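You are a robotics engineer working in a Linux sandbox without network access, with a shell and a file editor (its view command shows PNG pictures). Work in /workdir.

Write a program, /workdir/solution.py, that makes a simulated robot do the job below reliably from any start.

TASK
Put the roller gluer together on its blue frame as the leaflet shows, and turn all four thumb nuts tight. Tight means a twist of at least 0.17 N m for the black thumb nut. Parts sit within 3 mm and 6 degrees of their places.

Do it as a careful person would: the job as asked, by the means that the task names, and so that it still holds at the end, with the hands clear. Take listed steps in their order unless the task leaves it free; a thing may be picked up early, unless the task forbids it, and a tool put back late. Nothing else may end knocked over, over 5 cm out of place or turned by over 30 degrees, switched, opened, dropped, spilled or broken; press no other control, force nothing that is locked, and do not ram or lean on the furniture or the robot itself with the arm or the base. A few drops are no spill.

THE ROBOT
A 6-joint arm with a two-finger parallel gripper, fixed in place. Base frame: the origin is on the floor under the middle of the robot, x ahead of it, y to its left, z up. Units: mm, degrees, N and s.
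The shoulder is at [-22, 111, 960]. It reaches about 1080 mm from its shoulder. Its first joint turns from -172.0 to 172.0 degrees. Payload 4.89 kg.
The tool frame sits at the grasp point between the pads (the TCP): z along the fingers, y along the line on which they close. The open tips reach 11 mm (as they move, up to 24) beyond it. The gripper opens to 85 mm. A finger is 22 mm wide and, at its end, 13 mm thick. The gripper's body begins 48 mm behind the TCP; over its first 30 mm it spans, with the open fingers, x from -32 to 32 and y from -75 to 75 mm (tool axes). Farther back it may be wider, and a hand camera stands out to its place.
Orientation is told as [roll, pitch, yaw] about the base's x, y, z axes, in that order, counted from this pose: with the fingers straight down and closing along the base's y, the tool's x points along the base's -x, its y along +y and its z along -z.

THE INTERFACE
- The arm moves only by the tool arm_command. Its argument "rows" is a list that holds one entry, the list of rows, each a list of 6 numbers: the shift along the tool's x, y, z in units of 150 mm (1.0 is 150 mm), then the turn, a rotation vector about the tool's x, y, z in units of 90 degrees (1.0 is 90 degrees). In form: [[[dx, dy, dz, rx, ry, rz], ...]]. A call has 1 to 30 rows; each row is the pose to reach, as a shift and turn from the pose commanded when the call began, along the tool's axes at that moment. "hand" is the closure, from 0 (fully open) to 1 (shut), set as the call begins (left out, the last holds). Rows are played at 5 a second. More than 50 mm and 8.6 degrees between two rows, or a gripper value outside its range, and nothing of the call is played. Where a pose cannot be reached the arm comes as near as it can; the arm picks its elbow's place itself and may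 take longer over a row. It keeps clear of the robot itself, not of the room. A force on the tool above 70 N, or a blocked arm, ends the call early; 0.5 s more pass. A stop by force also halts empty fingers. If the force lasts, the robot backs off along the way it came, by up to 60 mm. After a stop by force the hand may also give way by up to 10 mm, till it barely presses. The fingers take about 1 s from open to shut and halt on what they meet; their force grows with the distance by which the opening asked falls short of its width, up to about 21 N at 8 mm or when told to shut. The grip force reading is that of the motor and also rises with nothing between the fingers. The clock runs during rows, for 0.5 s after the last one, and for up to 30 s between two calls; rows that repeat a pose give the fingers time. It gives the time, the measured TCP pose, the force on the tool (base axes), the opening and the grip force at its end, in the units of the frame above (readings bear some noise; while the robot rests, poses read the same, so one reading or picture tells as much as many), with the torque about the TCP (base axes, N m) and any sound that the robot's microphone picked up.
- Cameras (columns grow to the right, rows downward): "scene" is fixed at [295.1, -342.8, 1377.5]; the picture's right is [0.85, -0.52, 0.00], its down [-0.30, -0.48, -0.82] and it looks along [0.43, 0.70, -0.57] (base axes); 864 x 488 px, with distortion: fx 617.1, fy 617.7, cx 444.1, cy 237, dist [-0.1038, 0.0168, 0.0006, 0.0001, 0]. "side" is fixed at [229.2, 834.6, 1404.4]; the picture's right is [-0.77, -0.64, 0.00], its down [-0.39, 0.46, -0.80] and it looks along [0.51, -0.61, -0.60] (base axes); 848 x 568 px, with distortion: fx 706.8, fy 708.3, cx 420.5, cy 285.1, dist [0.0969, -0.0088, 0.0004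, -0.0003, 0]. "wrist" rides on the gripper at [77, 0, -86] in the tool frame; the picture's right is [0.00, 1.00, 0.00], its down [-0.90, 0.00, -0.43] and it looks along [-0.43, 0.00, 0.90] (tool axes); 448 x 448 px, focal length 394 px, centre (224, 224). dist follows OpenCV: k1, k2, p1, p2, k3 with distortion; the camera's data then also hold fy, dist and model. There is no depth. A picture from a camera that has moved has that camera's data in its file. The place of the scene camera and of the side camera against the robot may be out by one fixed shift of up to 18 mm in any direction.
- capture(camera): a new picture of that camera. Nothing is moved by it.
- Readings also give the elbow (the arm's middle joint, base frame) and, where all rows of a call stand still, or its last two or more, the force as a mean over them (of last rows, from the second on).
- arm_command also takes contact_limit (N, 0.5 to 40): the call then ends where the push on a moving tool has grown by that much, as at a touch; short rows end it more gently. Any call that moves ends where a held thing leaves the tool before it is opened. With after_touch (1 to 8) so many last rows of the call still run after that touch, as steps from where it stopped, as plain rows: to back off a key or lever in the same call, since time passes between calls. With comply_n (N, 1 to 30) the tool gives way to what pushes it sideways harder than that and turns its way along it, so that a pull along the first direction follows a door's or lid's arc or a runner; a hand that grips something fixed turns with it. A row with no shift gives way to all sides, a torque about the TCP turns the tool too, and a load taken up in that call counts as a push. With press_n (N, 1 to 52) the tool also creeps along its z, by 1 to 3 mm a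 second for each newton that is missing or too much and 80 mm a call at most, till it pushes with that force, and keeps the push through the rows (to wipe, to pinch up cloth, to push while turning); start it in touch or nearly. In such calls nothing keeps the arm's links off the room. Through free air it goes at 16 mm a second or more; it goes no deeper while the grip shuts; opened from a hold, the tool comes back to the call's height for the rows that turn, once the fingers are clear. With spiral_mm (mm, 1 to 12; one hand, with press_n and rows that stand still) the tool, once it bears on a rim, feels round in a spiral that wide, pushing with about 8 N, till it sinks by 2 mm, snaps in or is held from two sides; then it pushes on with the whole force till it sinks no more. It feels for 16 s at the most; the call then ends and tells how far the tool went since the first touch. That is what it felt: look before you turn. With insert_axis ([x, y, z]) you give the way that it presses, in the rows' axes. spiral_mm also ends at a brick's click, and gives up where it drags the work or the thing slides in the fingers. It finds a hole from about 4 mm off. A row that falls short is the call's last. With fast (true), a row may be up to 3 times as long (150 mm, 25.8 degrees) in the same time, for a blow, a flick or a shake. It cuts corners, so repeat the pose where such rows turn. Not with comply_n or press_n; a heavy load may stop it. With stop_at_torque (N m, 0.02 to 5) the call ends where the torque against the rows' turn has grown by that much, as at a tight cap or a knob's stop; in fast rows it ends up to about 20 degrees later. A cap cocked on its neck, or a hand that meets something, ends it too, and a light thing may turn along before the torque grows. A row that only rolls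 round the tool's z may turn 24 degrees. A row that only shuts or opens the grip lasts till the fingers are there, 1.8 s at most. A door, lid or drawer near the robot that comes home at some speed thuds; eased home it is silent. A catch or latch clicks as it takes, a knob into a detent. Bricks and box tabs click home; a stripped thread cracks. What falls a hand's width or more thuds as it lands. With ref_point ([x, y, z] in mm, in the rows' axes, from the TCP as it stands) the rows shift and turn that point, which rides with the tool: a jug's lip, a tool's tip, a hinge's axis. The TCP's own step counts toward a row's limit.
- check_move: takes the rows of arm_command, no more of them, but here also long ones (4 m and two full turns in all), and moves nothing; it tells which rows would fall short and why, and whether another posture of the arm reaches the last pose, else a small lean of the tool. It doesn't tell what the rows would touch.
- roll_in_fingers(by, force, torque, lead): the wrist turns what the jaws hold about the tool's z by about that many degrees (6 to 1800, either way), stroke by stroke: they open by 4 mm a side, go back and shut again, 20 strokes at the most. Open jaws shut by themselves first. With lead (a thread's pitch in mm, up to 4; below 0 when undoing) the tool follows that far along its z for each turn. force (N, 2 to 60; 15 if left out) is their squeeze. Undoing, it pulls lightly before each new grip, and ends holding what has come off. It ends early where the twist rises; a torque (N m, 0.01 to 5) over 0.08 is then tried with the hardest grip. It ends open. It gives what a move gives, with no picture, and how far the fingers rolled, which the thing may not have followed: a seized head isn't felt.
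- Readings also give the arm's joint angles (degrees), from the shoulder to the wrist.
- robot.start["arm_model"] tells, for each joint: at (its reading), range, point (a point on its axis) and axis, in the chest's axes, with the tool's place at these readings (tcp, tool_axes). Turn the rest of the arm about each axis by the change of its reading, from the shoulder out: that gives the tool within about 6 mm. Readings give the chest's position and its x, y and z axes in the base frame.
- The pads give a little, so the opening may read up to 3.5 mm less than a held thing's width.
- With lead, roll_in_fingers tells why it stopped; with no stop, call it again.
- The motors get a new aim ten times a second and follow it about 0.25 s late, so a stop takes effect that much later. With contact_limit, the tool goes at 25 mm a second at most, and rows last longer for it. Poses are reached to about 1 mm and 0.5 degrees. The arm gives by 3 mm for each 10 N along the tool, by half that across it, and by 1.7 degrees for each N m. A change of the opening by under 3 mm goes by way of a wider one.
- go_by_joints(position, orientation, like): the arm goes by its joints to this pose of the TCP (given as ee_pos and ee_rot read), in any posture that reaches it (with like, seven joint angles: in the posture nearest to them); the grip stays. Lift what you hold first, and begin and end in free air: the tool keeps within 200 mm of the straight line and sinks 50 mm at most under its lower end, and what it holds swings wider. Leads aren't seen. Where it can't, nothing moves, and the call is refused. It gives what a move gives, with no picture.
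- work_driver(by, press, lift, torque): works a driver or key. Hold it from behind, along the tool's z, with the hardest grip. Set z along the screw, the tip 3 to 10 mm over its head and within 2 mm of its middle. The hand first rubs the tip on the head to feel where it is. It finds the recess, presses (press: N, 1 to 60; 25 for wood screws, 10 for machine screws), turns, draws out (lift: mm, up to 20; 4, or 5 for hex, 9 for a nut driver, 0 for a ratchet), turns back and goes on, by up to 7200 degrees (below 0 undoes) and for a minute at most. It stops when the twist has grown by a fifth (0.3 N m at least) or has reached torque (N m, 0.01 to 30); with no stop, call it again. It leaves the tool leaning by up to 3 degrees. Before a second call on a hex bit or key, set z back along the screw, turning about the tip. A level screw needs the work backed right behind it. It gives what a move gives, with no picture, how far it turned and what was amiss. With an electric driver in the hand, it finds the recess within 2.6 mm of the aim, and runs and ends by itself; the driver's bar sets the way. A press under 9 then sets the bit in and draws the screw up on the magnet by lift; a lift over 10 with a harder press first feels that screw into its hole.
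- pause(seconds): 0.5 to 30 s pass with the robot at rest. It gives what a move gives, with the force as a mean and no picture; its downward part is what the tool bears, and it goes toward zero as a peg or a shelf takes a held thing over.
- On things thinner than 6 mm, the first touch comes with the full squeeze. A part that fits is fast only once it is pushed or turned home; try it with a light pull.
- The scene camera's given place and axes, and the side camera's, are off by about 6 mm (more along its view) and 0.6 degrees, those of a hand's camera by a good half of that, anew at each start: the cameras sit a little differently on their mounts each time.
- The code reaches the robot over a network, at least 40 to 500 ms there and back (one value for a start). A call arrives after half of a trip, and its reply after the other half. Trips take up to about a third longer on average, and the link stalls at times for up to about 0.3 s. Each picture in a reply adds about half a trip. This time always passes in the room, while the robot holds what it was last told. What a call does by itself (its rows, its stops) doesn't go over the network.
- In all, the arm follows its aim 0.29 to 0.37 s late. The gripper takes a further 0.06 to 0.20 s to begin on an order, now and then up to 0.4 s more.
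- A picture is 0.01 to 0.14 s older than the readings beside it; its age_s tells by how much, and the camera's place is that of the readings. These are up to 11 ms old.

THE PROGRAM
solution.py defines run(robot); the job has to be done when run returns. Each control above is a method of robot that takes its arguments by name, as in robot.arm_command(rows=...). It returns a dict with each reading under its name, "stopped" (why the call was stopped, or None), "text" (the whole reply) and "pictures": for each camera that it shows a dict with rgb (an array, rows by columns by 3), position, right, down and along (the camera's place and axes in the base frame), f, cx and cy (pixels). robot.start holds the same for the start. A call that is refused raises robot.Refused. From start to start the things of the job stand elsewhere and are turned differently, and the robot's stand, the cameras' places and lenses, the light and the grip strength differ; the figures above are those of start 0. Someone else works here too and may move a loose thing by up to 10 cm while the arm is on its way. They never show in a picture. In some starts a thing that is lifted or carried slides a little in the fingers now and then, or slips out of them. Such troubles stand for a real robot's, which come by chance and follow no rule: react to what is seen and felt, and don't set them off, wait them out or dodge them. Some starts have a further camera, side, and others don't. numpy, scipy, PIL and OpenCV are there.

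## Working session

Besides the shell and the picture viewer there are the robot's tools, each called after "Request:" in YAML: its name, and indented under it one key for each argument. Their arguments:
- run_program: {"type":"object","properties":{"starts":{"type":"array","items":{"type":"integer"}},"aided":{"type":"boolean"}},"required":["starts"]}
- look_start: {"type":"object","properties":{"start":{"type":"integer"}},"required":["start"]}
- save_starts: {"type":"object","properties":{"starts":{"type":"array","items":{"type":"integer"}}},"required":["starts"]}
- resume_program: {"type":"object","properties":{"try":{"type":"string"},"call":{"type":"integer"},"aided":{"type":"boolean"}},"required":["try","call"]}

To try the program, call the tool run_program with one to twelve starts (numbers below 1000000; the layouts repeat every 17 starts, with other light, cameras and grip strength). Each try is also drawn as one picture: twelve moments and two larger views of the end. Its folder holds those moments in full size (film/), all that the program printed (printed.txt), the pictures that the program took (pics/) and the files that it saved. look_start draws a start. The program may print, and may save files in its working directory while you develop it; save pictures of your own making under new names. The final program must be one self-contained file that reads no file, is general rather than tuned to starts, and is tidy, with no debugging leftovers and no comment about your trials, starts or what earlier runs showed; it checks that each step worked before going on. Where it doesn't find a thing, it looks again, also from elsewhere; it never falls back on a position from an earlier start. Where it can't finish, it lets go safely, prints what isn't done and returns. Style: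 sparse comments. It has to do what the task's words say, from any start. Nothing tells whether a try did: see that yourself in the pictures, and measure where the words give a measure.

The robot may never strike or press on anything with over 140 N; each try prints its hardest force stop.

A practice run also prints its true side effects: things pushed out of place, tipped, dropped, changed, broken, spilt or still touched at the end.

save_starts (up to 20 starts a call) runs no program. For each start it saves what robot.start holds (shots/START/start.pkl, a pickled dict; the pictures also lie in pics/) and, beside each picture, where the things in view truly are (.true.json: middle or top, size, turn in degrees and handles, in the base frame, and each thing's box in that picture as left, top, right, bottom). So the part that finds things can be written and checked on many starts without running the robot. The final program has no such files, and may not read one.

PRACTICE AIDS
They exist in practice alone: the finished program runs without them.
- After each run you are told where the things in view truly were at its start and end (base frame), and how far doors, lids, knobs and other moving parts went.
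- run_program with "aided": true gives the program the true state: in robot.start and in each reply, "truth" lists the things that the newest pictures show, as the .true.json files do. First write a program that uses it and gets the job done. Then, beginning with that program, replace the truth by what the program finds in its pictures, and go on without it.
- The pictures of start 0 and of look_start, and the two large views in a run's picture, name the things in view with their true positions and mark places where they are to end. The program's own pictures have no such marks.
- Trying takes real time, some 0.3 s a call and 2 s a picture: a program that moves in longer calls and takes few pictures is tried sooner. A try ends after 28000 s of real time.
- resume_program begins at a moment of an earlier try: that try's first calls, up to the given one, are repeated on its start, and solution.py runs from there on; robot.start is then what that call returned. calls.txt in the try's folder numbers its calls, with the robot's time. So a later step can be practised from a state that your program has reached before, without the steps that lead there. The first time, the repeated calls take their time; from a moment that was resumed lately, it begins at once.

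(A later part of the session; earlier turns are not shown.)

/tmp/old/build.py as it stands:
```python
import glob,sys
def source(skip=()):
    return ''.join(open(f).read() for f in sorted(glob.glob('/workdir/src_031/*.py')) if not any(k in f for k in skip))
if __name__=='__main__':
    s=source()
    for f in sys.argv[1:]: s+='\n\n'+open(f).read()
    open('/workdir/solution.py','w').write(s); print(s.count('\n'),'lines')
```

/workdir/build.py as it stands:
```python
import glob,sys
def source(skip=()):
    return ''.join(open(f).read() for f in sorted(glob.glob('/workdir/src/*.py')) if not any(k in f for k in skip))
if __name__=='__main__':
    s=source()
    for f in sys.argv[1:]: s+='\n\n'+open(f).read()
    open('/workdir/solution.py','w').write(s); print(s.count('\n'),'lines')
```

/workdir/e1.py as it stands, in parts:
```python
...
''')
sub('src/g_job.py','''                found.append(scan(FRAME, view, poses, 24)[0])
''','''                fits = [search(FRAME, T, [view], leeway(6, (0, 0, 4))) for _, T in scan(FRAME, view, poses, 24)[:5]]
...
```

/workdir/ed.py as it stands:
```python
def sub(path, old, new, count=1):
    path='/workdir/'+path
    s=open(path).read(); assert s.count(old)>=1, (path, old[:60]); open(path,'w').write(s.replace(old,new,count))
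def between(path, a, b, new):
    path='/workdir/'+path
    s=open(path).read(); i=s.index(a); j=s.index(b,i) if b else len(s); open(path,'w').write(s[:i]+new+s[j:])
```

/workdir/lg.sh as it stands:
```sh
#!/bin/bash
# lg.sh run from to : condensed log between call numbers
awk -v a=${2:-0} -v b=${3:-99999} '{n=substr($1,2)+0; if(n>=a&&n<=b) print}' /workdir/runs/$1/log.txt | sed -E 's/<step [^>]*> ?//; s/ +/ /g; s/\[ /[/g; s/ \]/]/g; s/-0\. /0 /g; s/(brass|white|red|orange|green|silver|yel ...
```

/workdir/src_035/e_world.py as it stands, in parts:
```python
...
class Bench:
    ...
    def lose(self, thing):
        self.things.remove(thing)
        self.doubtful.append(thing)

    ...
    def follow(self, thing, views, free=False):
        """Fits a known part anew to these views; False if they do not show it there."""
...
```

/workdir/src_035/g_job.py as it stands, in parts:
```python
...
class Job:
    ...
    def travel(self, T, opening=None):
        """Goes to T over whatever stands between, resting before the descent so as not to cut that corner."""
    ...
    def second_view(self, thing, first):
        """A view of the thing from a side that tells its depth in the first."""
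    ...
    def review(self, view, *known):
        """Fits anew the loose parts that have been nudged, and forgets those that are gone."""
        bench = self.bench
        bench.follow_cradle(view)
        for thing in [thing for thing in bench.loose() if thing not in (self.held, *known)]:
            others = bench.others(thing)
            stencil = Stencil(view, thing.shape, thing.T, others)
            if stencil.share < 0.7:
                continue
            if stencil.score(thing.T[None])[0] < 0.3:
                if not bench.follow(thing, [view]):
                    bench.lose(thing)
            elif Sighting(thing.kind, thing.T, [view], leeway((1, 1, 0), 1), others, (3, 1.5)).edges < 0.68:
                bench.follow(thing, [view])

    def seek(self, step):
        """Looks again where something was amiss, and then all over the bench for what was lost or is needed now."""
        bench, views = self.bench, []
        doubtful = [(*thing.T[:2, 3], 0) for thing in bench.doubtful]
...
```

```bash
cd /workdir && python - <<'E'
from ed import *
sub('src/g_job.py','''            if not bench.follow(thing, [view]):
                bench.lose(thing)
            self.review(view, thing)
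''','''            if not bench.follow(thing, [view]):
                # The frame or a glare may hide it from here.
                if bench.follow(thing, [self.second_view(thing, view)]):
                    self.travel(above, plan.opening)
                else:
                    bench.lose(thing)
            self.review(view, thing)
''')
E
./lg.sh 035_start367 58 112 190 | grep -v 'second_view\|seek\|close_in' | head -70
```

```text
[60 689s] follow [19] lower bearing True (0.72 0.97 0.88 sh0.8) d [0.2 -0.18 -0.6] [0. -0.3 0.4]
[60 689s] ACCEPT 3 lower bearing [0.06 -0.3 -0.05]
[60 697s] take <glue roller [50.8 157.9 24.4]> <plan c28 w17/30 G[0. 0. 37.] t0> .
[62 710s] follow [20] glue roller True (0.76 0.91 0.92 sh1.0) d [-0.47 0.03 0.61] [-0.1 0. -0.2]
[63 714s] play True to [50.23 156.53 61.79] err [-0.47 -0.55 -0.29] 0.40 f [-1.4 -0.2 0.3]
[64 716s] = take <plan c28 w17/30 G[0. 0. 37.] t0>
[67 730s] held 21 True (0.39 0.55 0.78 sh0.7) (0.81 0.96 0.98 sh0.8) d [-0.2 0.26 4.82] [-0.3 -6.9 0.1] w 17.9 frame [-0.03 -0.26 0.04] 572 691
[67 730s] lay_down
[70 761s] play False to [-238.73 23.52 57.13] err [-0.14 0.21 8.51] 0.14 f [-0.6 0.7 -3.]
[71 778s] take <glue roller [-236.1 20.1 23.8]> <plan c8 w48/61 G[0. 0. 13.] t0> .
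[74 792s] follow [22] glue roller True (0.92 0.91 0.99 sh1.0) d [1.96 -0.38 0.18] [-1. 1.2 0.3]
[75 796s] play True to [-233.85 20. 37.41] err [1.05 -0.15 -0.27] 0.26 f [-0.5 0.4 0.6]
[76 798s] = take <plan c8 w48/61 G[0. 0. 13.] t0>
[77 802s] arm_command {} -> stopped in row 3: the held thing left the tool; the commanded pose is now the measuone
[77 802s] play False to [-232.8 19.94 89.3] err [-0.74 0.48 -1.36] 0.20 f [-1.2 0.3 0.1]
[77 802s] !! insert Upset 
[77 802s] recover
[78 804s] lose <glue roller [-234.5 19.7 74.7]>
[82 813s] view 23 [-235. 20. 0.] missing ['glue roller']
[82 815s] found True <glue roller [-236.3 17.4 24.3]> up[-0.03 0. 1.]
[84 823s] view 24 [-236. 17. 24.] missing []
[84 823s] confirm <glue roller [-236.3 17.4 24.3]> 23 24
[84 824s] kept <glue roller [-236.2 17.2 24.8]> up[-0.03 0. 1.]
[84 835s] take <glue roller [-236.2 17.2 24.8]> <plan c8 w48/61 G[0. 0. 13.] t0> .
[87 851s] follow [25] glue roller True (0.91 0.93 0.98 sh1.0) d [-0.08 0.11 -0.89] [0.2 -0.2 0.1]
[88 856s] play True to [-235.99 17.52 37.33] err [0.3 0.83 -0.77] 0.51 f [0. -0.3 0.9]
[89 859s] = take <plan c8 w48/61 G[0. 0. 13.] t0>
[92 872s] held 26 True (0.80 0.88 0.95 sh0.8) (0.80 0.86 0.98 sh0.8) (0.80 0.87 0.97 sh0.8) d [-0.46 0.18 0.] [0. 0. 0.] w 47.6 frame [-0.05 -0.06 0.] 451 700
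[92 872s] lower . 0
[93 878s] play False to [-0.37 -0.22 55.37] err [-0.69 -0.19 5.45] 0.19 f [0 0. -2.8]
[94 881s] play False to [-2.16 -0.41 55.37] err [1.2 -0.1 4.55] 0.55 f [0.6 0.3 -1.6]
[94 881s] at [-0.71 -0.32 2.05] shift [-0.06 -0.05 0.]
[94 881s] centre_roller .
[95 884s] play False to [-0.37 -0.22 55.87] err [-0.79 -0.39 2.55] 0.67 f [-1.1 -0.4 -1.8]
[96 887s] play False to [-0.37 -0.22 55.87] err [0.61 0.51 3.15] 0.30 f [0.3 -0.6 -2.4]
[97 890s] play True to [-0.37 -0.22 55.87] err [-0.49 -0.29 2.25] 0.76 f [0.8 0 0.3]
[101 899s] follow [27] glue roller True (0.75 0.97 0.98 sh1.0) d [-1. -0.66 -0.56] [0 0 -0.2]
[101 899s] ACCEPT 4 glue roller [-1.04 -0.66 -0.48]
[101 917s] take <middle bearing [131.8 -6.3 20.5]> <plan c7 w19/32 G[0. -3. 37.] t5> .
[103 932s] follow [28] middle bearing True (0.95 1.00 0.99 sh1.0) d [0.2 -0.21 0.] [0 0 0.3]
[104 937s] play True to [132.79 -9.6 57.22] err [-0.87 -0.93 0.65] 0.38 f [0.5 0. -0.4]
[105 939s] = take <plan c7 w19/32 G[0. -3. 37.] t5>
[108 953s] held 29 True (0.64 0.91 0.98 sh1.0) (0.63 0.93 0.98 sh1.0) (0.62 0.93 0.98 sh1.0) (0.63 0.88 0.98 sh1.0) d [0.24 0.09 -0.02] [0. 0. -0.] w 19.4 frame [0.07 -0.27 0.] 426 556
[108 953s] lower . 0
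[109 962s] play False to [-52.37 -3.8 100.46] err [0.65 0.09 7.13] 0.44 f [-0.6 0.4 -0.2]
[110 968s] play False to [-52.83 -3.71 100.46] err [1. -0.1 7.13] 0.00 f [0.3 0.4 -0.6]
[111 973s] play False to [-50.63 -3.71 100.46] err [-1.1 -0.1 7.13] 0.00 f [-0.8 -0.5 1.4]
[112 976s] play False to [-51.73 -2.61 100.46] err [0. -1.1 7.13] 0.10 f [0.1 -1.3 -0.8]
```

```bash
cd /workdir && ./lg.sh 035_start367 112 140 170 | grep -v 'second_view\|seek\|close_in' | head -36; for r in 357 358; do grep -A9 'lower <step brass glue' runs/035_start$r/log.txt | cut -c1-130 | sed -E 's/ +/ /g'; done
```

```text
[112 976s] play False to [-51.73 -2.61 100.46] err [0. -1.1 7.13] 0.10 f [0.1 -1.3 -0.8]
[113 980s] play False to [-51.73 -4.81 100.46] err [0. 1.1 7.13] 0.00 f [-0.9 -2.1 0.6]
[114 985s] play False to [-53.73 -3.71 100.46] err [1.2 -0.1 2.73] 0.10 f [0.8 -0.6 0.3]
[114 985s] at [-0.66 0.05 0.23] shift [0.07 -0.25 0.]
[118 994s] follow [30] middle bearing True (0.67 0.97 0.94 sh0.7) d [-0.45 0.02 0.02] [-0.1 0.5 -0.2]
[118 994s] ACCEPT 5 middle bearing [-0.45 0.02 0.]
[118 1001s] take <middle bearing [-236. 202.5 20.5]> <plan c61 w34/47 G[-12. 0. 33.] t20 ASIDE> .
[120 1020s] follow [31] middle bearing True (0.93 0.94 0.99 sh1.0) d [-0.16 -0.74 -0.] [0. 0 0.7]
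[121 1023s] play True to [-227.79 193.26 53.3] err [0.85 -0.91 -0.13] 0.13 f [0 -0.3 -0.3]
[122 1025s] = take <plan c61 w34/47 G[-12. 0. 33.] t20 ASIDE>
[122 1025s] lay_down
[125 1043s] play False to [-173.33 52.63 45.37] err [-0.74 0.71 8.08] 0.28 f [0.5 -1. 1.]
[126 1047s] take <middle bearing [-180.9 64.6 20.5]> <plan c5 w19/32 G[0. 0. 34.] t0> .
[129 1057s] follow [32] middle bearing True (0.94 1.00 0.99 sh1.0) d [0.23 0.42 0.] [0 0. -0.8]
[130 1061s] play True to [-180.65 65.04 54.46] err [-0.81 -0.01 0.6] 0.42 f [0.9 -0.3 -0.7]
[131 1064s] = take <plan c5 w19/32 G[0. 0. 34.] t0>
[134 1081s] held 33 True (0.73 0.97 0.97 sh1.0) (0.73 0.90 0.97 sh1.0) (0.67 0.73 0.97 sh1.0) d [0.15 0.19 2.72] [0. 0. -0.] w 18.9 frame [0.02 -0.41 0.02] 408 508
[137 1093s] held 34 True (0.74 0.96 0.96 sh1.0) (0.75 0.90 0.97 sh1.0) (0.75 0.89 0.98 sh1.0) d [0.01 0. 0.] [0. 0. -0.] w 18.9 frame [-0.1 -0.18 0.02] 403 510
[137 1093s] lower . 0
[138 1101s] play False to [52.67 -0.67 100.28] err [-0.38 -0.06 7.8] 0.48 f [0 -1.2 -2.3]
[139 1104s] play True to [53.39 -0.73 100.28] err [-0.7 0.1 3.8] 0.17 f [-4.5 -1.1 3.2]
[139 1104s] at [0.58 0.28 1.31] shift [-0.06 -0.19 0.]
[114 936s] lower <step brass glue roller [ 0. 0. 45.]> . 0
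[115 943s] play False to [ 0.56 -0.55 55.59] err [-1.04 1.03 3.8 ] 0.09 f [ 0.2 0.5 -2.1]
[115 943s] = lower True
[115 943s] at [-1.05 1.03 1.3 ] shift [ 0.3 0.21 -0. ]
[115 943s] centre_roller .
[116 946s] play False to [ 0.56 -0.55 56.09] err [1.06 0.54 1.4 ] 0.46 f [-0.7 -1.6 -2.2]
[117 949s] play False to [ 0.56 -0.55 56.09] err [-0.24 0.63 3.3 ] 0.56 f [ 0.8 0.4 -2.1]
[118 953s] play False to [ 0.56 -0.55 56.09] err [0.36 0.13 3.1 ] 0.17 f [-0.1 0.1 -3.2]
[119 956s] play False to [ 0.56 -0.55 56.09] err [0.16 0.03 3.2 ] 0.38 f [-0.3 -0.4 -1.9]
[123 963s] follow [32] brass glue roller True (0.83 0.95 0.98 sh1.0) d [-0.23 -0.11 2.02] [ 0. 2.8 -0.3]
[71 734s] lower <step brass glue roller [ 0. 0. 45.]> . 0
[72 741s] play False to [ 0.17 0.05 54.28] err [ 0.96 -0.82 3.06] 0.31 f [ 0.1 -0.4 -2.6]
[72 741s] = lower True
[72 741s] at [ 1. -0.86 0.56] shift [0.02 0.1 0. ]
[72 741s] centre_roller .
[73 744s] play False to [ 0.17 0.05 54.78] err [-1.74 -0.12 2.76] 0.28 f [-0. 0.9 -1.9]
[74 748s] play False to [ 0.17 0.05 54.78] err [0.76 0.18 2.66] 0.28 f [-0. 0. -1.3]
[75 750s] play False to [ 0.17 0.05 54.78] err [0.66 0.18 2.66] 0.27 f [-0.4 -0.9 -1.7]
[76 755s] play False to [ 0.17 0.05 54.78] err [-1.04 -0.82 2.76] 0.44 f [-0.5 0.4 -0.6]
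[80 764s] follow [23] brass glue roller True (0.76 0.93 0.97 sh1.0) d [-0.75 -0.4 -0.13] [ 0. 0. -0.2]
```

```bash
cd /workdir && cp -r src src_036 && python build.py hook.py && python -c "import ast;ast.parse(open('solution.py').read())"
```

```text
2095 lines
```

Request:
run_program:
  starts: [368,369,370,371,372,390,386,378,381,383,384,387]

```text
start 368: the program ran to its end; ended at 424 s after 100 calls; force stops 0; side effects: none; picture: runs/036_start368/film.png
truly, at the start (base frame, mm): brass lower bearing middle [814.0, -334.0, 750.0], turned 25.0 degrees; brass lower bearing middle [478.0, -242.0, 750.0], turned -34.0 degrees; white middle bearing middle [642.0, -624.0, 760.0], turned -59.0 degrees; white middle bearing middle [730.0, -281.0, 760.0], turned -60.0 degrees; red top bearing middle [610.0, -283.0, 750.0], turned -173.0 degrees; red top bearing middle [776.0, -411.0, 750.0], turned 129.0 degrees; orange glue pan middle [738.0, -540.0, 752.0], turned 21.0 degrees; brass glue roller middle [573.0, -530.0, 776.0], turned -178.0 degrees; green press roller middle [482.0, -418.0, 768.0], turned -58.0 degrees; silver bridge plate middle [343.0, -459.0, 753.0], turned -87.0 degrees; yellow rubber buffer middle [424.0, -273.0, 745.0], turned -77.0 degrees; yellow rubber buffer middle [365.0, -234.0, 745.0], turned 136.0 degrees; cream feed plate middle [444.0, -498.0, 745.0], turned 9.0 degrees; purple guide bar middle [688.0, -352.0, 747.0], turned -79.0 degrees; black thumb nut middle [540.0, -213.0, 748.0], turned 34.0 degrees; black thumb nut middle [464.0, -357.0, 748.0], turned -67.0 degrees
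truly, at the end (base frame, mm): brass lower bearing middle [814.0, -334.0, 750.0], turned 25.0 degrees; brass lower bearing middle [607.0, -375.0, 774.0], turned 0.0 degrees; white middle bearing middle [642.0, -624.0, 760.0], turned -59.0 degrees; white middle bearing middle [730.0, -281.0, 760.0], turned -60.0 degrees; red top bearing middle [610.0, -283.0, 750.0], turned -173.0 degrees; red top bearing middle [776.0, -411.0, 750.0], turned 129.0 degrees; orange glue pan middle [555.0, -375.0, 764.0], turned 0.0 degrees; brass glue roller middle [573.0, -530.0, 776.0], turned -178.0 degrees; green press roller middle [482.0, -418.0, 768.0], turned -58.0 degrees; silver bridge plate middle [343.0, -459.0, 753.0], turned -87.0 degrees; yellow rubber buffer middle [424.0, -273.0, 745.0], turned -77.0 degrees; yellow rubber buffer middle [365.0, -234.0, 745.0], turned 136.0 degrees; cream feed plate middle [444.0, -498.0, 745.0], turned 9.0 degrees; purple guide bar middle [688.0, -352.0, 747.0], turned -79.0 degrees; black thumb nut middle [540.0, -213.0, 748.0], turned 34.0 degrees; black thumb nut middle [464.0, -357.0, 748.0], turned -67.0 degrees
Stopped: no brass lower bearing was found.
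Not fitted: brass lower bearing, brass glue roller, white middle bearing, white middle bearing, green press roller, red top bearing, red top bearing, silver bridge plate, yellow rubber buffer, yellow rubber buffer, black thumb nut, black thumb nut, cream feed plate, purple guide bar, black thumb nut, black thumb nut
done 2 calls 100 1021s MB 371 cpu 248

start 369: the program ran to its end; ended at 1478 s after 342 calls; force stops 0; side effects: none; picture: runs/036_start369/film.png
truly, at the start (base frame, mm): brass lower bearing middle [831.0, 410.0, 750.0], turned 4.0 degrees; brass lower bearing middle [695.0, 455.0, 750.0], turned -16.0 degrees; white middle bearing middle [774.0, 494.0, 760.0], turned -142.0 degrees; white middle bearing middle [784.0, 628.0, 760.0], turned -146.0 degrees; red top bearing middle [692.0, 564.0, 750.0], turned -76.0 degrees; red top bearing middle [830.0, 567.0, 750.0], turned -156.0 degrees; orange glue pan middle [953.0, 579.0, 752.0], turned 17.0 degrees; brass glue roller middle [843.0, 300.0, 764.0], turned 92.0 degrees; green press roller middle [621.0, 281.0, 756.0], turned 85.0 degrees; silver bridge plate middle [922.0, 168.0, 753.0], turned -5.0 degrees; yellow rubber buffer middle [813.0, 179.0, 745.0], turned 96.0 degrees; yellow rubber buffer middle [1011.0, 276.0, 745.0], turned 78.0 degrees; cream feed plate middle [936.0, 266.0, 745.0], turned -94.0 degrees; purple guide bar middle [969.0, 482.0, 747.0], turned -88.0 degrees; black thumb nut middle [740.0, 164.0, 748.0], turned -34.0 degrees; black thumb nut middle [696.0, 267.0, 748.0], turned 49.0 degrees
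truly, at the end (base frame, mm): brass lower bearing middle [775.0, 303.0, 774.0], turned -90.0 degrees; brass lower bearing middle [775.0, 407.0, 774.0], turned -90.0 degrees; white middle bearing middle [775.0, 407.0, 805.0], turned -90.0 degrees; white middle bearing middle [775.0, 303.0, 805.0], turned 90.0 degrees; red top bearing middle [775.0, 408.0, 836.0], turned -90.0 degrees; red top bearing middle [775.0, 303.0, 836.0], turned -90.0 degrees; orange glue pan middle [775.0, 356.0, 764.0], turned -89.0 degrees; brass glue roller middle [775.0, 341.0, 785.0], turned -90.0 degrees; green press roller middle [775.0, 354.0, 825.0], turned -90.0 degrees; silver bridge plate middle [775.0, 355.0, 859.0], turned 90.0 degrees; yellow rubber buffer middle [796.0, 303.0, 859.0], turned 82.0 degrees; yellow rubber buffer middle [755.0, 408.0, 859.0], turned 172.0 degrees; cream feed plate middle [689.0, 346.0, 804.0], turned -90.0 degrees; purple guide bar middle [679.0, 329.0, 816.0], turned -90.0 degrees; black thumb nut middle [652.0, 329.0, 831.0], turned -128.0 degrees; black thumb nut middle [794.0, 303.0, 872.0], turned -154.0 degrees
The gluer is together, and its four thumb nuts are tight.
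done 18 calls 342 2400s MB 354 cpu 337

start 370: the program ran to its end; ended at 1340 s after 313 calls; force stops 0; side effects: none; picture: runs/036_start370/film.png
truly, at the start (base frame, mm): brass lower bearing middle [751.0, 479.0, 750.0], turned 55.0 degrees; brass lower bearing middle [571.0, 463.0, 750.0], turned 128.0 degrees; white middle bearing middle [561.0, 414.0, 760.0], turned 73.0 degrees; white middle bearing middle [693.0, 476.0, 760.0], turned -4.0 degrees; red top bearing middle [538.0, 604.0, 750.0], turned 1.0 degrees; red top bearing middle [834.0, 564.0, 750.0], turned 58.0 degrees; orange glue pan middle [911.0, 588.0, 752.0], turned -92.0 degrees; brass glue roller middle [903.0, 329.0, 764.0], turned -70.0 degrees; green press roller middle [747.0, 372.0, 761.0], turned 55.0 degrees; silver bridge plate middle [821.0, 154.0, 753.0], turned -14.0 degrees; yellow rubber buffer middle [592.0, 271.0, 745.0], turned -28.0 degrees; yellow rubber buffer middle [545.0, 162.0, 745.0], turned -38.0 degrees; cream feed plate middle [855.0, 251.0, 745.0], turned -81.0 degrees; purple guide bar middle [609.0, 574.0, 747.0], turned -164.0 degrees; black thumb nut middle [675.0, 223.0, 748.0], turned -2.0 degrees; black thumb nut middle [621.0, 198.0, 748.0], turned 170.0 degrees
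truly, at the end (base frame, mm): brass lower bearing middle [675.0, 304.0, 774.0], turned 90.0 degrees; brass lower bearing middle [675.0, 407.0, 774.0], turned 90.0 degrees; white middle bearing middle [675.0, 408.0, 805.0], turned 90.0 degrees; white middle bearing middle [675.0, 304.0, 805.0], turned 90.0 degrees; red top bearing middle [675.0, 408.0, 836.0], turned -90.0 degrees; red top bearing middle [675.0, 303.0, 836.0], turned 90.0 degrees; orange glue pan middle [675.0, 355.0, 764.0], turned 90.0 degrees; brass glue roller middle [675.0, 342.0, 785.0], turned -90.0 degrees; green press roller middle [675.0, 355.0, 825.0], turned 90.0 degrees; silver bridge plate middle [676.0, 356.0, 859.0], turned 90.0 degrees; yellow rubber buffer middle [694.0, 304.0, 859.0], turned -69.0 degrees; yellow rubber buffer middle [656.0, 408.0, 859.0], turned -63.0 degrees; cream feed plate middle [589.0, 345.0, 804.0], turned -90.0 degrees; purple guide bar middle [578.0, 330.0, 816.0], turned -90.0 degrees; black thumb nut middle [655.0, 407.0, 872.0], turned -86.0 degrees; black thumb nut middle [607.0, 329.0, 831.0], turned 31.0 degrees
The gluer is together, and its four thumb nuts are tight.
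done 18 calls 313 1978s MB 355 cpu 142

start 371: the program ran to its end; ended at 1263 s after 289 calls; force stops 0; side effects: none; picture: runs/036_start371/film.png
truly, at the start (base frame, mm): brass lower bearing middle [799.0, -145.0, 750.0], turned 80.0 degrees; brass lower bearing middle [809.0, 162.0, 750.0], turned -138.0 degrees; white middle bearing middle [572.0, -152.0, 760.0], turned -179.0 degrees; white middle bearing middle [759.0, -24.0, 760.0], turned -166.0 degrees; red top bearing middle [683.0, 188.0, 750.0], turned -171.0 degrees; red top bearing middle [677.0, -171.0, 750.0], turned 157.0 degrees; orange glue pan middle [852.0, -56.0, 752.0], turned -12.0 degrees; brass glue roller middle [527.0, 121.0, 764.0], turned -104.0 degrees; green press roller middle [870.0, 74.0, 756.0], turned 166.0 degrees; silver bridge plate middle [397.0, -54.0, 753.0], turned -100.0 degrees; yellow rubber buffer middle [480.0, 175.0, 745.0], turned -114.0 degrees; yellow rubber buffer middle [352.0, 178.0, 745.0], turned 175.0 degrees; cream feed plate middle [502.0, -70.0, 745.0], turned -171.0 degrees; purple guide bar middle [748.0, -129.0, 747.0], turned 10.0 degrees; black thumb nut middle [519.0, 239.0, 748.0], turned 17.0 degrees; black thumb nut middle [404.0, 127.0, 748.0], turned -157.0 degrees
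truly, at the end (base frame, mm): brass lower bearing middle [553.0, 75.0, 774.0], turned 0.0 degrees; brass lower bearing middle [657.0, 75.0, 774.0], turned -180.0 degrees; white middle bearing middle [553.0, 75.0, 805.0], turned 0.0 degrees; white middle bearing middle [658.0, 75.0, 805.0], turned 0.0 degrees; red top bearing middle [657.0, 75.0, 836.0], turned 0.0 degrees; red top bearing middle [553.0, 75.0, 836.0], turned -180.0 degrees; orange glue pan middle [605.0, 75.0, 764.0], turned 0.0 degrees; brass glue roller middle [593.0, 75.0, 785.0], turned -180.0 degrees; green press roller middle [605.0, 75.0, 825.0], turned 180.0 degrees; silver bridge plate middle [606.0, 75.0, 859.0], turned 0.0 degrees; yellow rubber buffer middle [553.0, 55.0, 859.0], turned -82.0 degrees; yellow rubber buffer middle [657.0, 94.0, 859.0], turned 180.0 degrees; cream feed plate middle [597.0, 162.0, 804.0], turned -180.0 degrees; purple guide bar middle [579.0, 170.0, 816.0], turned 0.0 degrees; black thumb nut middle [553.0, 56.0, 872.0], turned 89.0 degrees; black thumb nut middle [657.0, 95.0, 872.0], turned -3.0 degrees
The gluer is together, and its four thumb nuts are tight.
done 18 calls 289 1931s MB 359 cpu 124

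start 372: the program ran to its end; ended at 1303 s after 308 calls; force stops 0; side effects: none; picture: runs/036_start372/film.png
truly, at the start (base frame, mm): brass lower bearing middle [709.0, 450.0, 750.0], turned -137.0 degrees; brass lower bearing middle [599.0, 193.0, 750.0], turned -146.0 degrees; white middle bearing middle [852.0, 450.0, 760.0], turned 49.0 degrees; white middle bearing middle [632.0, 441.0, 760.0], turned -108.0 degrees; red top bearing middle [913.0, 493.0, 750.0], turned 111.0 degrees; red top bearing middle [768.0, 507.0, 750.0], turned -40.0 degrees; orange glue pan middle [636.0, 365.0, 752.0], turned -78.0 degrees; brass glue roller middle [875.0, 67.0, 764.0], turned 104.0 degrees; green press roller middle [674.0, 74.0, 756.0], turned -145.0 degrees; silver bridge plate middle [919.0, 114.0, 753.0], turned 115.0 degrees; yellow rubber buffer middle [732.0, 132.0, 745.0], turned 43.0 degrees; yellow rubber buffer middle [785.0, 34.0, 745.0], turned 102.0 degrees; cream feed plate middle [803.0, 149.0, 745.0], turned 171.0 degrees; purple guide bar middle [963.0, 398.0, 747.0], turned -9.0 degrees; black thumb nut middle [581.0, 19.0, 748.0], turned 97.0 degrees; black thumb nut middle [576.0, 108.0, 748.0], turned 71.0 degrees
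truly, at the end (base frame, mm): brass lower bearing middle [725.0, 203.0, 774.0], turned -90.0 degrees; brass lower bearing middle [725.0, 307.0, 774.0], turned -90.0 degrees; white middle bearing middle [725.0, 203.0, 805.0], turned 90.0 degrees; white middle bearing middle [725.0, 307.0, 805.0], turned -90.0 degrees; red top bearing middle [725.0, 203.0, 836.0], turned 90.0 degrees; red top bearing middle [725.0, 307.0, 836.0], turned -90.0 degrees; orange glue pan middle [725.0, 256.0, 764.0], turned -90.0 degrees; brass glue roller middle [725.0, 243.0, 785.0], turned -90.0 degrees; green press roller middle [725.0, 254.0, 825.0], turned -90.0 degrees; silver bridge plate middle [726.0, 256.0, 859.0], turned -90.0 degrees; yellow rubber buffer middle [745.0, 204.0, 859.0], turned -24.0 degrees; yellow rubber buffer middle [706.0, 307.0, 859.0], turned -149.0 degrees; cream feed plate middle [638.0, 245.0, 804.0], turned -90.0 degrees; purple guide bar middle [630.0, 229.0, 816.0], turned 90.0 degrees; black thumb nut middle [602.0, 229.0, 831.0], turned -20.0 degrees; black thumb nut middle [657.0, 229.0, 831.0], turned -54.0 degrees
The gluer is together, and its four thumb nuts are tight.
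done 18 calls 308 1952s MB 369 cpu 152

start 390: the program ran to its end; ended at 1432 s after 325 calls; force stops 0; side effects: none; picture: runs/036_start390/film.png
truly, at the start (base frame, mm): brass lower bearing middle [596.0, 81.0, 750.0], turned -98.0 degrees; brass lower bearing middle [686.0, 353.0, 750.0], turned -53.0 degrees; white middle bearing middle [617.0, 342.0, 760.0], turned -165.0 degrees; white middle bearing middle [927.0, 15.0, 760.0], turned -11.0 degrees; red top bearing middle [696.0, 406.0, 750.0], turned 60.0 degrees; red top bearing middle [616.0, 426.0, 750.0], turned 0.0 degrees; orange glue pan middle [556.0, 415.0, 752.0], turned 176.0 degrees; brass glue roller middle [630.0, -18.0, 764.0], turned 44.0 degrees; green press roller middle [783.0, 354.0, 756.0], turned -76.0 degrees; silver bridge plate middle [800.0, -45.0, 753.0], turned -2.0 degrees; yellow rubber buffer middle [729.0, 162.0, 745.0], turned -13.0 degrees; yellow rubber buffer middle [720.0, 70.0, 745.0], turned 91.0 degrees; cream feed plate middle [802.0, 55.0, 745.0], turned -73.0 degrees; purple guide bar middle [891.0, 357.0, 747.0], turned -37.0 degrees; black thumb nut middle [591.0, 209.0, 748.0], turned -61.0 degrees; black thumb nut middle [518.0, -5.0, 748.0], turned -129.0 degrees
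truly, at the end (base frame, mm): brass lower bearing middle [675.0, 103.0, 774.0], turned -90.0 degrees; brass lower bearing middle [675.0, 207.0, 774.0], turned -90.0 degrees; white middle bearing middle [675.0, 207.0, 805.0], turned -90.0 degrees; white middle bearing middle [675.0, 103.0, 805.0], turned 90.0 degrees; red top bearing middle [675.0, 103.0, 836.0], turned 90.0 degrees; red top bearing middle [675.0, 208.0, 836.0], turned 90.0 degrees; orange glue pan middle [675.0, 156.0, 764.0], turned -90.0 degrees; brass glue roller middle [675.0, 142.0, 785.0], turned -90.0 degrees; green press roller middle [675.0, 155.0, 825.0], turned 90.0 degrees; silver bridge plate middle [676.0, 156.0, 859.0], turned 90.0 degrees; yellow rubber buffer middle [694.0, 104.0, 859.0], turned 7.0 degrees; yellow rubber buffer middle [655.0, 207.0, 859.0], turned -156.0 degrees; cream feed plate middle [589.0, 146.0, 804.0], turned -90.0 degrees; purple guide bar middle [579.0, 129.0, 816.0], turned -90.0 degrees; black thumb nut middle [694.0, 103.0, 872.0], turned -173.0 degrees; black thumb nut middle [552.0, 129.0, 831.0], turned 107.0 degrees
The gluer is together, and its four thumb nuts are tight.
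done 18 calls 325 2130s MB 376 cpu 151

start 386: the program ran to its end; ended at 1423 s after 330 calls; force stops 0; side effects: none; picture: runs/036_start386/film.png
truly, at the start (base frame, mm): brass lower bearing middle [831.0, 410.0, 750.0], turned 4.0 degrees; brass lower bearing middle [695.0, 455.0, 750.0], turned -16.0 degrees; white middle bearing middle [774.0, 494.0, 760.0], turned -142.0 degrees; white middle bearing middle [784.0, 628.0, 760.0], turned -146.0 degrees; red top bearing middle [692.0, 564.0, 750.0], turned -76.0 degrees; red top bearing middle [830.0, 567.0, 750.0], turned -156.0 degrees; orange glue pan middle [953.0, 579.0, 752.0], turned 17.0 degrees; brass glue roller middle [843.0, 300.0, 764.0], turned 92.0 degrees; green press roller middle [621.0, 281.0, 756.0], turned 85.0 degrees; silver bridge plate middle [922.0, 168.0, 753.0], turned -5.0 degrees; yellow rubber buffer middle [813.0, 179.0, 745.0], turned 96.0 degrees; yellow rubber buffer middle [1011.0, 276.0, 745.0], turned 78.0 degrees; cream feed plate middle [936.0, 266.0, 745.0], turned -94.0 degrees; purple guide bar middle [969.0, 482.0, 747.0], turned -88.0 degrees; black thumb nut middle [740.0, 164.0, 748.0], turned -34.0 degrees; black thumb nut middle [696.0, 267.0, 748.0], turned 49.0 degrees
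truly, at the end (base frame, mm): brass lower bearing middle [775.0, 303.0, 774.0], turned -90.0 degrees; brass lower bearing middle [775.0, 407.0, 774.0], turned -90.0 degrees; white middle bearing middle [774.0, 407.0, 805.0], turned -90.0 degrees; white middle bearing middle [775.0, 303.0, 805.0], turned 90.0 degrees; red top bearing middle [775.0, 408.0, 836.0], turned -90.0 degrees; red top bearing middle [775.0, 302.0, 836.0], turned -90.0 degrees; orange glue pan middle [775.0, 355.0, 764.0], turned -90.0 degrees; brass glue roller middle [775.0, 342.0, 785.0], turned -90.0 degrees; green press roller middle [775.0, 356.0, 825.0], turned -90.0 degrees; silver bridge plate middle [776.0, 356.0, 859.0], turned 90.0 degrees; yellow rubber buffer middle [794.0, 304.0, 859.0], turned 53.0 degrees; yellow rubber buffer middle [756.0, 407.0, 859.0], turned 133.0 degrees; cream feed plate middle [688.0, 346.0, 804.0], turned -90.0 degrees; purple guide bar middle [678.0, 328.0, 816.0], turned -90.0 degrees; black thumb nut middle [652.0, 329.0, 831.0], turned -125.0 degrees; black thumb nut middle [794.0, 303.0, 872.0], turned 11.0 degrees
The gluer is together, and its four thumb nuts are tight.
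done 18 calls 330 2233s MB 353 cpu 328

start 378: the program ran to its end; ended at 1411 s after 299 calls; force stops 0; side effects: none; picture: runs/036_start378/film.png
truly, at the start (base frame, mm): brass lower bearing middle [720.0, 519.0, 750.0], turned -81.0 degrees; brass lower bearing middle [707.0, 422.0, 750.0], turned 95.0 degrees; white middle bearing middle [620.0, 538.0, 760.0], turned 11.0 degrees; white middle bearing middle [756.0, 573.0, 760.0], turned 24.0 degrees; red top bearing middle [590.0, 463.0, 750.0], turned -65.0 degrees; red top bearing middle [707.0, 573.0, 750.0], turned -162.0 degrees; orange glue pan middle [840.0, 497.0, 752.0], turned -82.0 degrees; brass glue roller middle [957.0, 424.0, 764.0], turned -83.0 degrees; green press roller middle [832.0, 417.0, 756.0], turned 0.0 degrees; silver bridge plate middle [918.0, 86.0, 753.0], turned 175.0 degrees; yellow rubber buffer middle [964.0, 284.0, 745.0], turned -176.0 degrees; yellow rubber buffer middle [606.0, 237.0, 745.0], turned 110.0 degrees; cream feed plate middle [880.0, 195.0, 745.0], turned -113.0 degrees; purple guide bar middle [708.0, 113.0, 747.0], turned 145.0 degrees; black thumb nut middle [618.0, 392.0, 748.0], turned 63.0 degrees; black thumb nut middle [622.0, 194.0, 748.0], turned -23.0 degrees
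truly, at the end (base frame, mm): brass lower bearing middle [725.0, 358.0, 774.0], turned -90.0 degrees; brass lower bearing middle [724.0, 254.0, 774.0], turned 90.0 degrees; white middle bearing middle [724.0, 358.0, 805.0], turned 90.0 degrees; white middle bearing middle [724.0, 254.0, 805.0], turned 90.0 degrees; red top bearing middle [725.0, 358.0, 836.0], turned -90.0 degrees; red top bearing middle [725.0, 253.0, 836.0], turned -90.0 degrees; orange glue pan middle [725.0, 306.0, 764.0], turned -90.0 degrees; brass glue roller middle [724.0, 292.0, 785.0], turned -90.0 degrees; green press roller middle [724.0, 305.0, 825.0], turned 90.0 degrees; silver bridge plate middle [725.0, 306.0, 859.0], turned -90.0 degrees; yellow rubber buffer middle [705.0, 357.0, 859.0], turned -177.0 degrees; yellow rubber buffer middle [745.0, 254.0, 859.0], turned -129.0 degrees; cream feed plate middle [637.0, 296.0, 804.0], turned -90.0 degrees; purple guide bar middle [629.0, 278.0, 816.0], turned -90.0 degrees; black thumb nut middle [744.0, 253.0, 872.0], turned -134.0 degrees; black thumb nut middle [705.0, 357.0, 872.0], turned 132.0 degrees
The gluer is together, and its four thumb nuts are tight.
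done 18 calls 299 1982s MB 374 cpu 124

start 381: the program ran to its end; ended at 1321 s after 303 calls; force stops 0; side effects: none; picture: runs/036_start381/film.png
truly, at the start (base frame, mm): brass lower bearing middle [775.0, 429.0, 750.0], turned 155.0 degrees; brass lower bearing middle [726.0, 532.0, 750.0], turned -138.0 degrees; white middle bearing middle [961.0, 412.0, 760.0], turned 62.0 degrees; white middle bearing middle [698.0, 441.0, 760.0], turned 20.0 degrees; red top bearing middle [666.0, 500.0, 750.0], turned -160.0 degrees; red top bearing middle [600.0, 135.0, 750.0], turned -109.0 degrees; orange glue pan middle [932.0, 538.0, 752.0], turned 13.0 degrees; brass glue roller middle [888.0, 322.0, 776.0], turned -90.0 degrees; green press roller middle [774.0, 212.0, 756.0], turned 48.0 degrees; silver bridge plate middle [824.0, 89.0, 753.0], turned -6.0 degrees; yellow rubber buffer middle [641.0, 387.0, 745.0], turned 33.0 degrees; yellow rubber buffer middle [962.0, 121.0, 745.0], turned -156.0 degrees; cream feed plate middle [846.0, 180.0, 745.0], turned -95.0 degrees; purple guide bar middle [826.0, 529.0, 747.0], turned -65.0 degrees; black thumb nut middle [593.0, 365.0, 748.0], turned 21.0 degrees; black thumb nut middle [638.0, 227.0, 748.0], turned 138.0 degrees
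truly, at the end (base frame, mm): brass lower bearing middle [725.0, 358.0, 774.0], turned 90.0 degrees; brass lower bearing middle [725.0, 253.0, 774.0], turned -90.0 degrees; white middle bearing middle [724.0, 253.0, 805.0], turned 90.0 degrees; white middle bearing middle [724.0, 357.0, 805.0], turned 90.0 degrees; red top bearing middle [725.0, 253.0, 836.0], turned -90.0 degrees; red top bearing middle [725.0, 357.0, 836.0], turned -90.0 degrees; orange glue pan middle [725.0, 305.0, 764.0], turned 89.0 degrees; brass glue roller middle [725.0, 292.0, 785.0], turned -90.0 degrees; green press roller middle [725.0, 305.0, 825.0], turned 90.0 degrees; silver bridge plate middle [725.0, 306.0, 859.0], turned 89.0 degrees; yellow rubber buffer middle [744.0, 253.0, 859.0], turned 101.0 degrees; yellow rubber buffer middle [706.0, 358.0, 859.0], turned -128.0 degrees; cream feed plate middle [638.0, 296.0, 804.0], turned -90.0 degrees; purple guide bar middle [630.0, 278.0, 816.0], turned -90.0 degrees; black thumb nut middle [705.0, 357.0, 872.0], turned 156.0 degrees; black thumb nut middle [744.0, 253.0, 872.0], turned -64.0 degrees
The gluer is together, and its four thumb nuts are tight.
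done 18 calls 303 1997s MB 381 cpu 145

start 383: the program ran to its end; ended at 1350 s after 293 calls; force stops 0; side effects: none; picture: runs/036_start383/film.png
truly, at the start (base frame, mm): brass lower bearing middle [597.0, 324.0, 750.0], turned -58.0 degrees; brass lower bearing middle [444.0, 414.0, 750.0], turned -100.0 degrees; white middle bearing middle [612.0, 396.0, 760.0], turned 97.0 degrees; white middle bearing middle [456.0, 357.0, 760.0], turned -113.0 degrees; red top bearing middle [556.0, 393.0, 750.0], turned 85.0 degrees; red top bearing middle [580.0, 435.0, 750.0], turned -100.0 degrees; orange glue pan middle [716.0, 424.0, 752.0], turned -126.0 degrees; brass glue roller middle [674.0, 107.0, 764.0], turned -170.0 degrees; green press roller middle [743.0, 224.0, 762.0], turned -43.0 degrees; silver bridge plate middle [593.0, -7.0, 753.0], turned -8.0 degrees; yellow rubber buffer middle [513.0, 143.0, 745.0], turned 109.0 degrees; yellow rubber buffer middle [655.0, 78.0, 745.0], turned 104.0 degrees; cream feed plate middle [769.0, 110.0, 745.0], turned -98.0 degrees; purple guide bar middle [762.0, 358.0, 747.0], turned -88.0 degrees; black thumb nut middle [461.0, 79.0, 748.0], turned 173.0 degrees; black thumb nut middle [534.0, 336.0, 748.0], turned -42.0 degrees
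truly, at the end (base frame, mm): brass lower bearing middle [575.0, 258.0, 774.0], turned -91.0 degrees; brass lower bearing middle [575.0, 153.0, 774.0], turned -90.0 degrees; white middle bearing middle [575.0, 154.0, 805.0], turned 90.0 degrees; white middle bearing middle [575.0, 258.0, 805.0], turned -90.0 degrees; red top bearing middle [575.0, 258.0, 836.0], turned 90.0 degrees; red top bearing middle [575.0, 153.0, 836.0], turned -90.0 degrees; orange glue pan middle [574.0, 205.0, 764.0], turned 90.0 degrees; brass glue roller middle [575.0, 192.0, 785.0], turned -90.0 degrees; green press roller middle [575.0, 205.0, 825.0], turned 90.0 degrees; silver bridge plate middle [576.0, 206.0, 859.0], turned 90.0 degrees; yellow rubber buffer middle [595.0, 153.0, 859.0], turned 113.0 degrees; yellow rubber buffer middle [555.0, 258.0, 859.0], turned -143.0 degrees; cream feed plate middle [488.0, 196.0, 804.0], turned -90.0 degrees; purple guide bar middle [479.0, 179.0, 816.0], turned -91.0 degrees; black thumb nut middle [452.0, 179.0, 831.0], turned 90.0 degrees; black thumb nut middle [507.0, 179.0, 831.0], turned -81.0 degrees
The gluer is together, and its four thumb nuts are tight.
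done 18 calls 293 2095s MB 389 cpu 148

start 384: the program ran to its end; ended at 1501 s after 376 calls; force stops 0; side effects: none; picture: runs/036_start384/film.png
truly, at the start (base frame, mm): brass lower bearing middle [629.0, 395.0, 750.0], turned 125.0 degrees; brass lower bearing middle [816.0, 475.0, 750.0], turned 52.0 degrees; white middle bearing middle [927.0, 491.0, 760.0], turned -136.0 degrees; white middle bearing middle [719.0, 123.0, 760.0], turned 104.0 degrees; red top bearing middle [688.0, 390.0, 750.0], turned 61.0 degrees; red top bearing middle [973.0, 269.0, 750.0], turned 105.0 degrees; orange glue pan middle [628.0, 507.0, 752.0], turned -75.0 degrees; brass glue roller middle [869.0, 205.0, 764.0], turned 178.0 degrees; green press roller middle [846.0, 370.0, 756.0], turned 180.0 degrees; silver bridge plate middle [836.0, 44.0, 753.0], turned 0.0 degrees; yellow rubber buffer middle [651.0, 317.0, 745.0], turned 19.0 degrees; yellow rubber buffer middle [584.0, 128.0, 745.0], turned -168.0 degrees; cream feed plate middle [865.0, 134.0, 745.0], turned -92.0 degrees; purple guide bar middle [973.0, 357.0, 747.0], turned -145.0 degrees; black thumb nut middle [570.0, 50.0, 748.0], turned -102.0 degrees; black thumb nut middle [643.0, 144.0, 748.0], turned 129.0 degrees
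truly, at the end (base frame, mm): brass lower bearing middle [725.0, 203.0, 774.0], turned 90.0 degrees; brass lower bearing middle [725.0, 307.0, 774.0], turned 90.0 degrees; white middle bearing middle [725.0, 203.0, 805.0], turned -90.0 degrees; white middle bearing middle [725.0, 307.0, 805.0], turned 90.0 degrees; red top bearing middle [725.0, 307.0, 836.0], turned 90.0 degrees; red top bearing middle [725.0, 204.0, 836.0], turned 90.0 degrees; orange glue pan middle [725.0, 256.0, 764.0], turned 90.0 degrees; brass glue roller middle [726.0, 242.0, 785.0], turned -90.0 degrees; green press roller middle [725.0, 255.0, 825.0], turned -90.0 degrees; silver bridge plate middle [726.0, 256.0, 859.0], turned 90.0 degrees; yellow rubber buffer middle [706.0, 308.0, 859.0], turned 102.0 degrees; yellow rubber buffer middle [744.0, 204.0, 859.0], turned 136.0 degrees; cream feed plate middle [637.0, 246.0, 804.0], turned -90.0 degrees; purple guide bar middle [630.0, 230.0, 816.0], turned -89.0 degrees; black thumb nut middle [657.0, 229.0, 831.0], turned 159.0 degrees; black thumb nut middle [744.0, 203.0, 872.0], turned -88.0 degrees
The gluer is together, and its four thumb nuts are tight.
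done 18 calls 376 2186s MB 389 cpu 192

start 387: the program ran to its end; ended at 1370 s after 311 calls; force stops 0; side effects: none; picture: runs/036_start387/film.png
truly, at the start (base frame, mm): brass lower bearing middle [751.0, 479.0, 750.0], turned 55.0 degrees; brass lower bearing middle [571.0, 463.0, 750.0], turned 128.0 degrees; white middle bearing middle [561.0, 414.0, 760.0], turned 73.0 degrees; white middle bearing middle [693.0, 476.0, 760.0], turned -4.0 degrees; red top bearing middle [538.0, 604.0, 750.0], turned 1.0 degrees; red top bearing middle [834.0, 564.0, 750.0], turned 58.0 degrees; orange glue pan middle [911.0, 588.0, 752.0], turned -92.0 degrees; brass glue roller middle [903.0, 329.0, 764.0], turned -70.0 degrees; green press roller middle [747.0, 372.0, 761.0], turned 55.0 degrees; silver bridge plate middle [821.0, 154.0, 753.0], turned -14.0 degrees; yellow rubber buffer middle [592.0, 271.0, 745.0], turned -28.0 degrees; yellow rubber buffer middle [545.0, 162.0, 745.0], turned -38.0 degrees; cream feed plate middle [855.0, 251.0, 745.0], turned -81.0 degrees; purple guide bar middle [609.0, 574.0, 747.0], turned -164.0 degrees; black thumb nut middle [675.0, 223.0, 748.0], turned -2.0 degrees; black thumb nut middle [621.0, 198.0, 748.0], turned 170.0 degrees
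truly, at the end (base frame, mm): brass lower bearing middle [675.0, 303.0, 774.0], turned 91.0 degrees; brass lower bearing middle [675.0, 408.0, 774.0], turned 90.0 degrees; white middle bearing middle [675.0, 407.0, 805.0], turned 90.0 degrees; white middle bearing middle [675.0, 304.0, 805.0], turned 90.0 degrees; red top bearing middle [675.0, 408.0, 836.0], turned -90.0 degrees; red top bearing middle [675.0, 304.0, 836.0], turned -90.0 degrees; orange glue pan middle [675.0, 356.0, 764.0], turned 90.0 degrees; brass glue roller middle [675.0, 342.0, 785.0], turned -90.0 degrees; green press roller middle [675.0, 355.0, 825.0], turned 90.0 degrees; silver bridge plate middle [676.0, 356.0, 859.0], turned 90.0 degrees; yellow rubber buffer middle [694.0, 304.0, 859.0], turned 81.0 degrees; yellow rubber buffer middle [656.0, 407.0, 859.0], turned -44.0 degrees; cream feed plate middle [587.0, 346.0, 804.0], turned -90.0 degrees; purple guide bar middle [580.0, 329.0, 816.0], turned -89.0 degrees; black thumb nut middle [552.0, 329.0, 831.0], turned -19.0 degrees; black thumb nut middle [655.0, 407.0, 872.0], turned -26.0 degrees
The gluer is together, and its four thumb nuts are tight.
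done 18 calls 311 2092s MB 372 cpu 146
```

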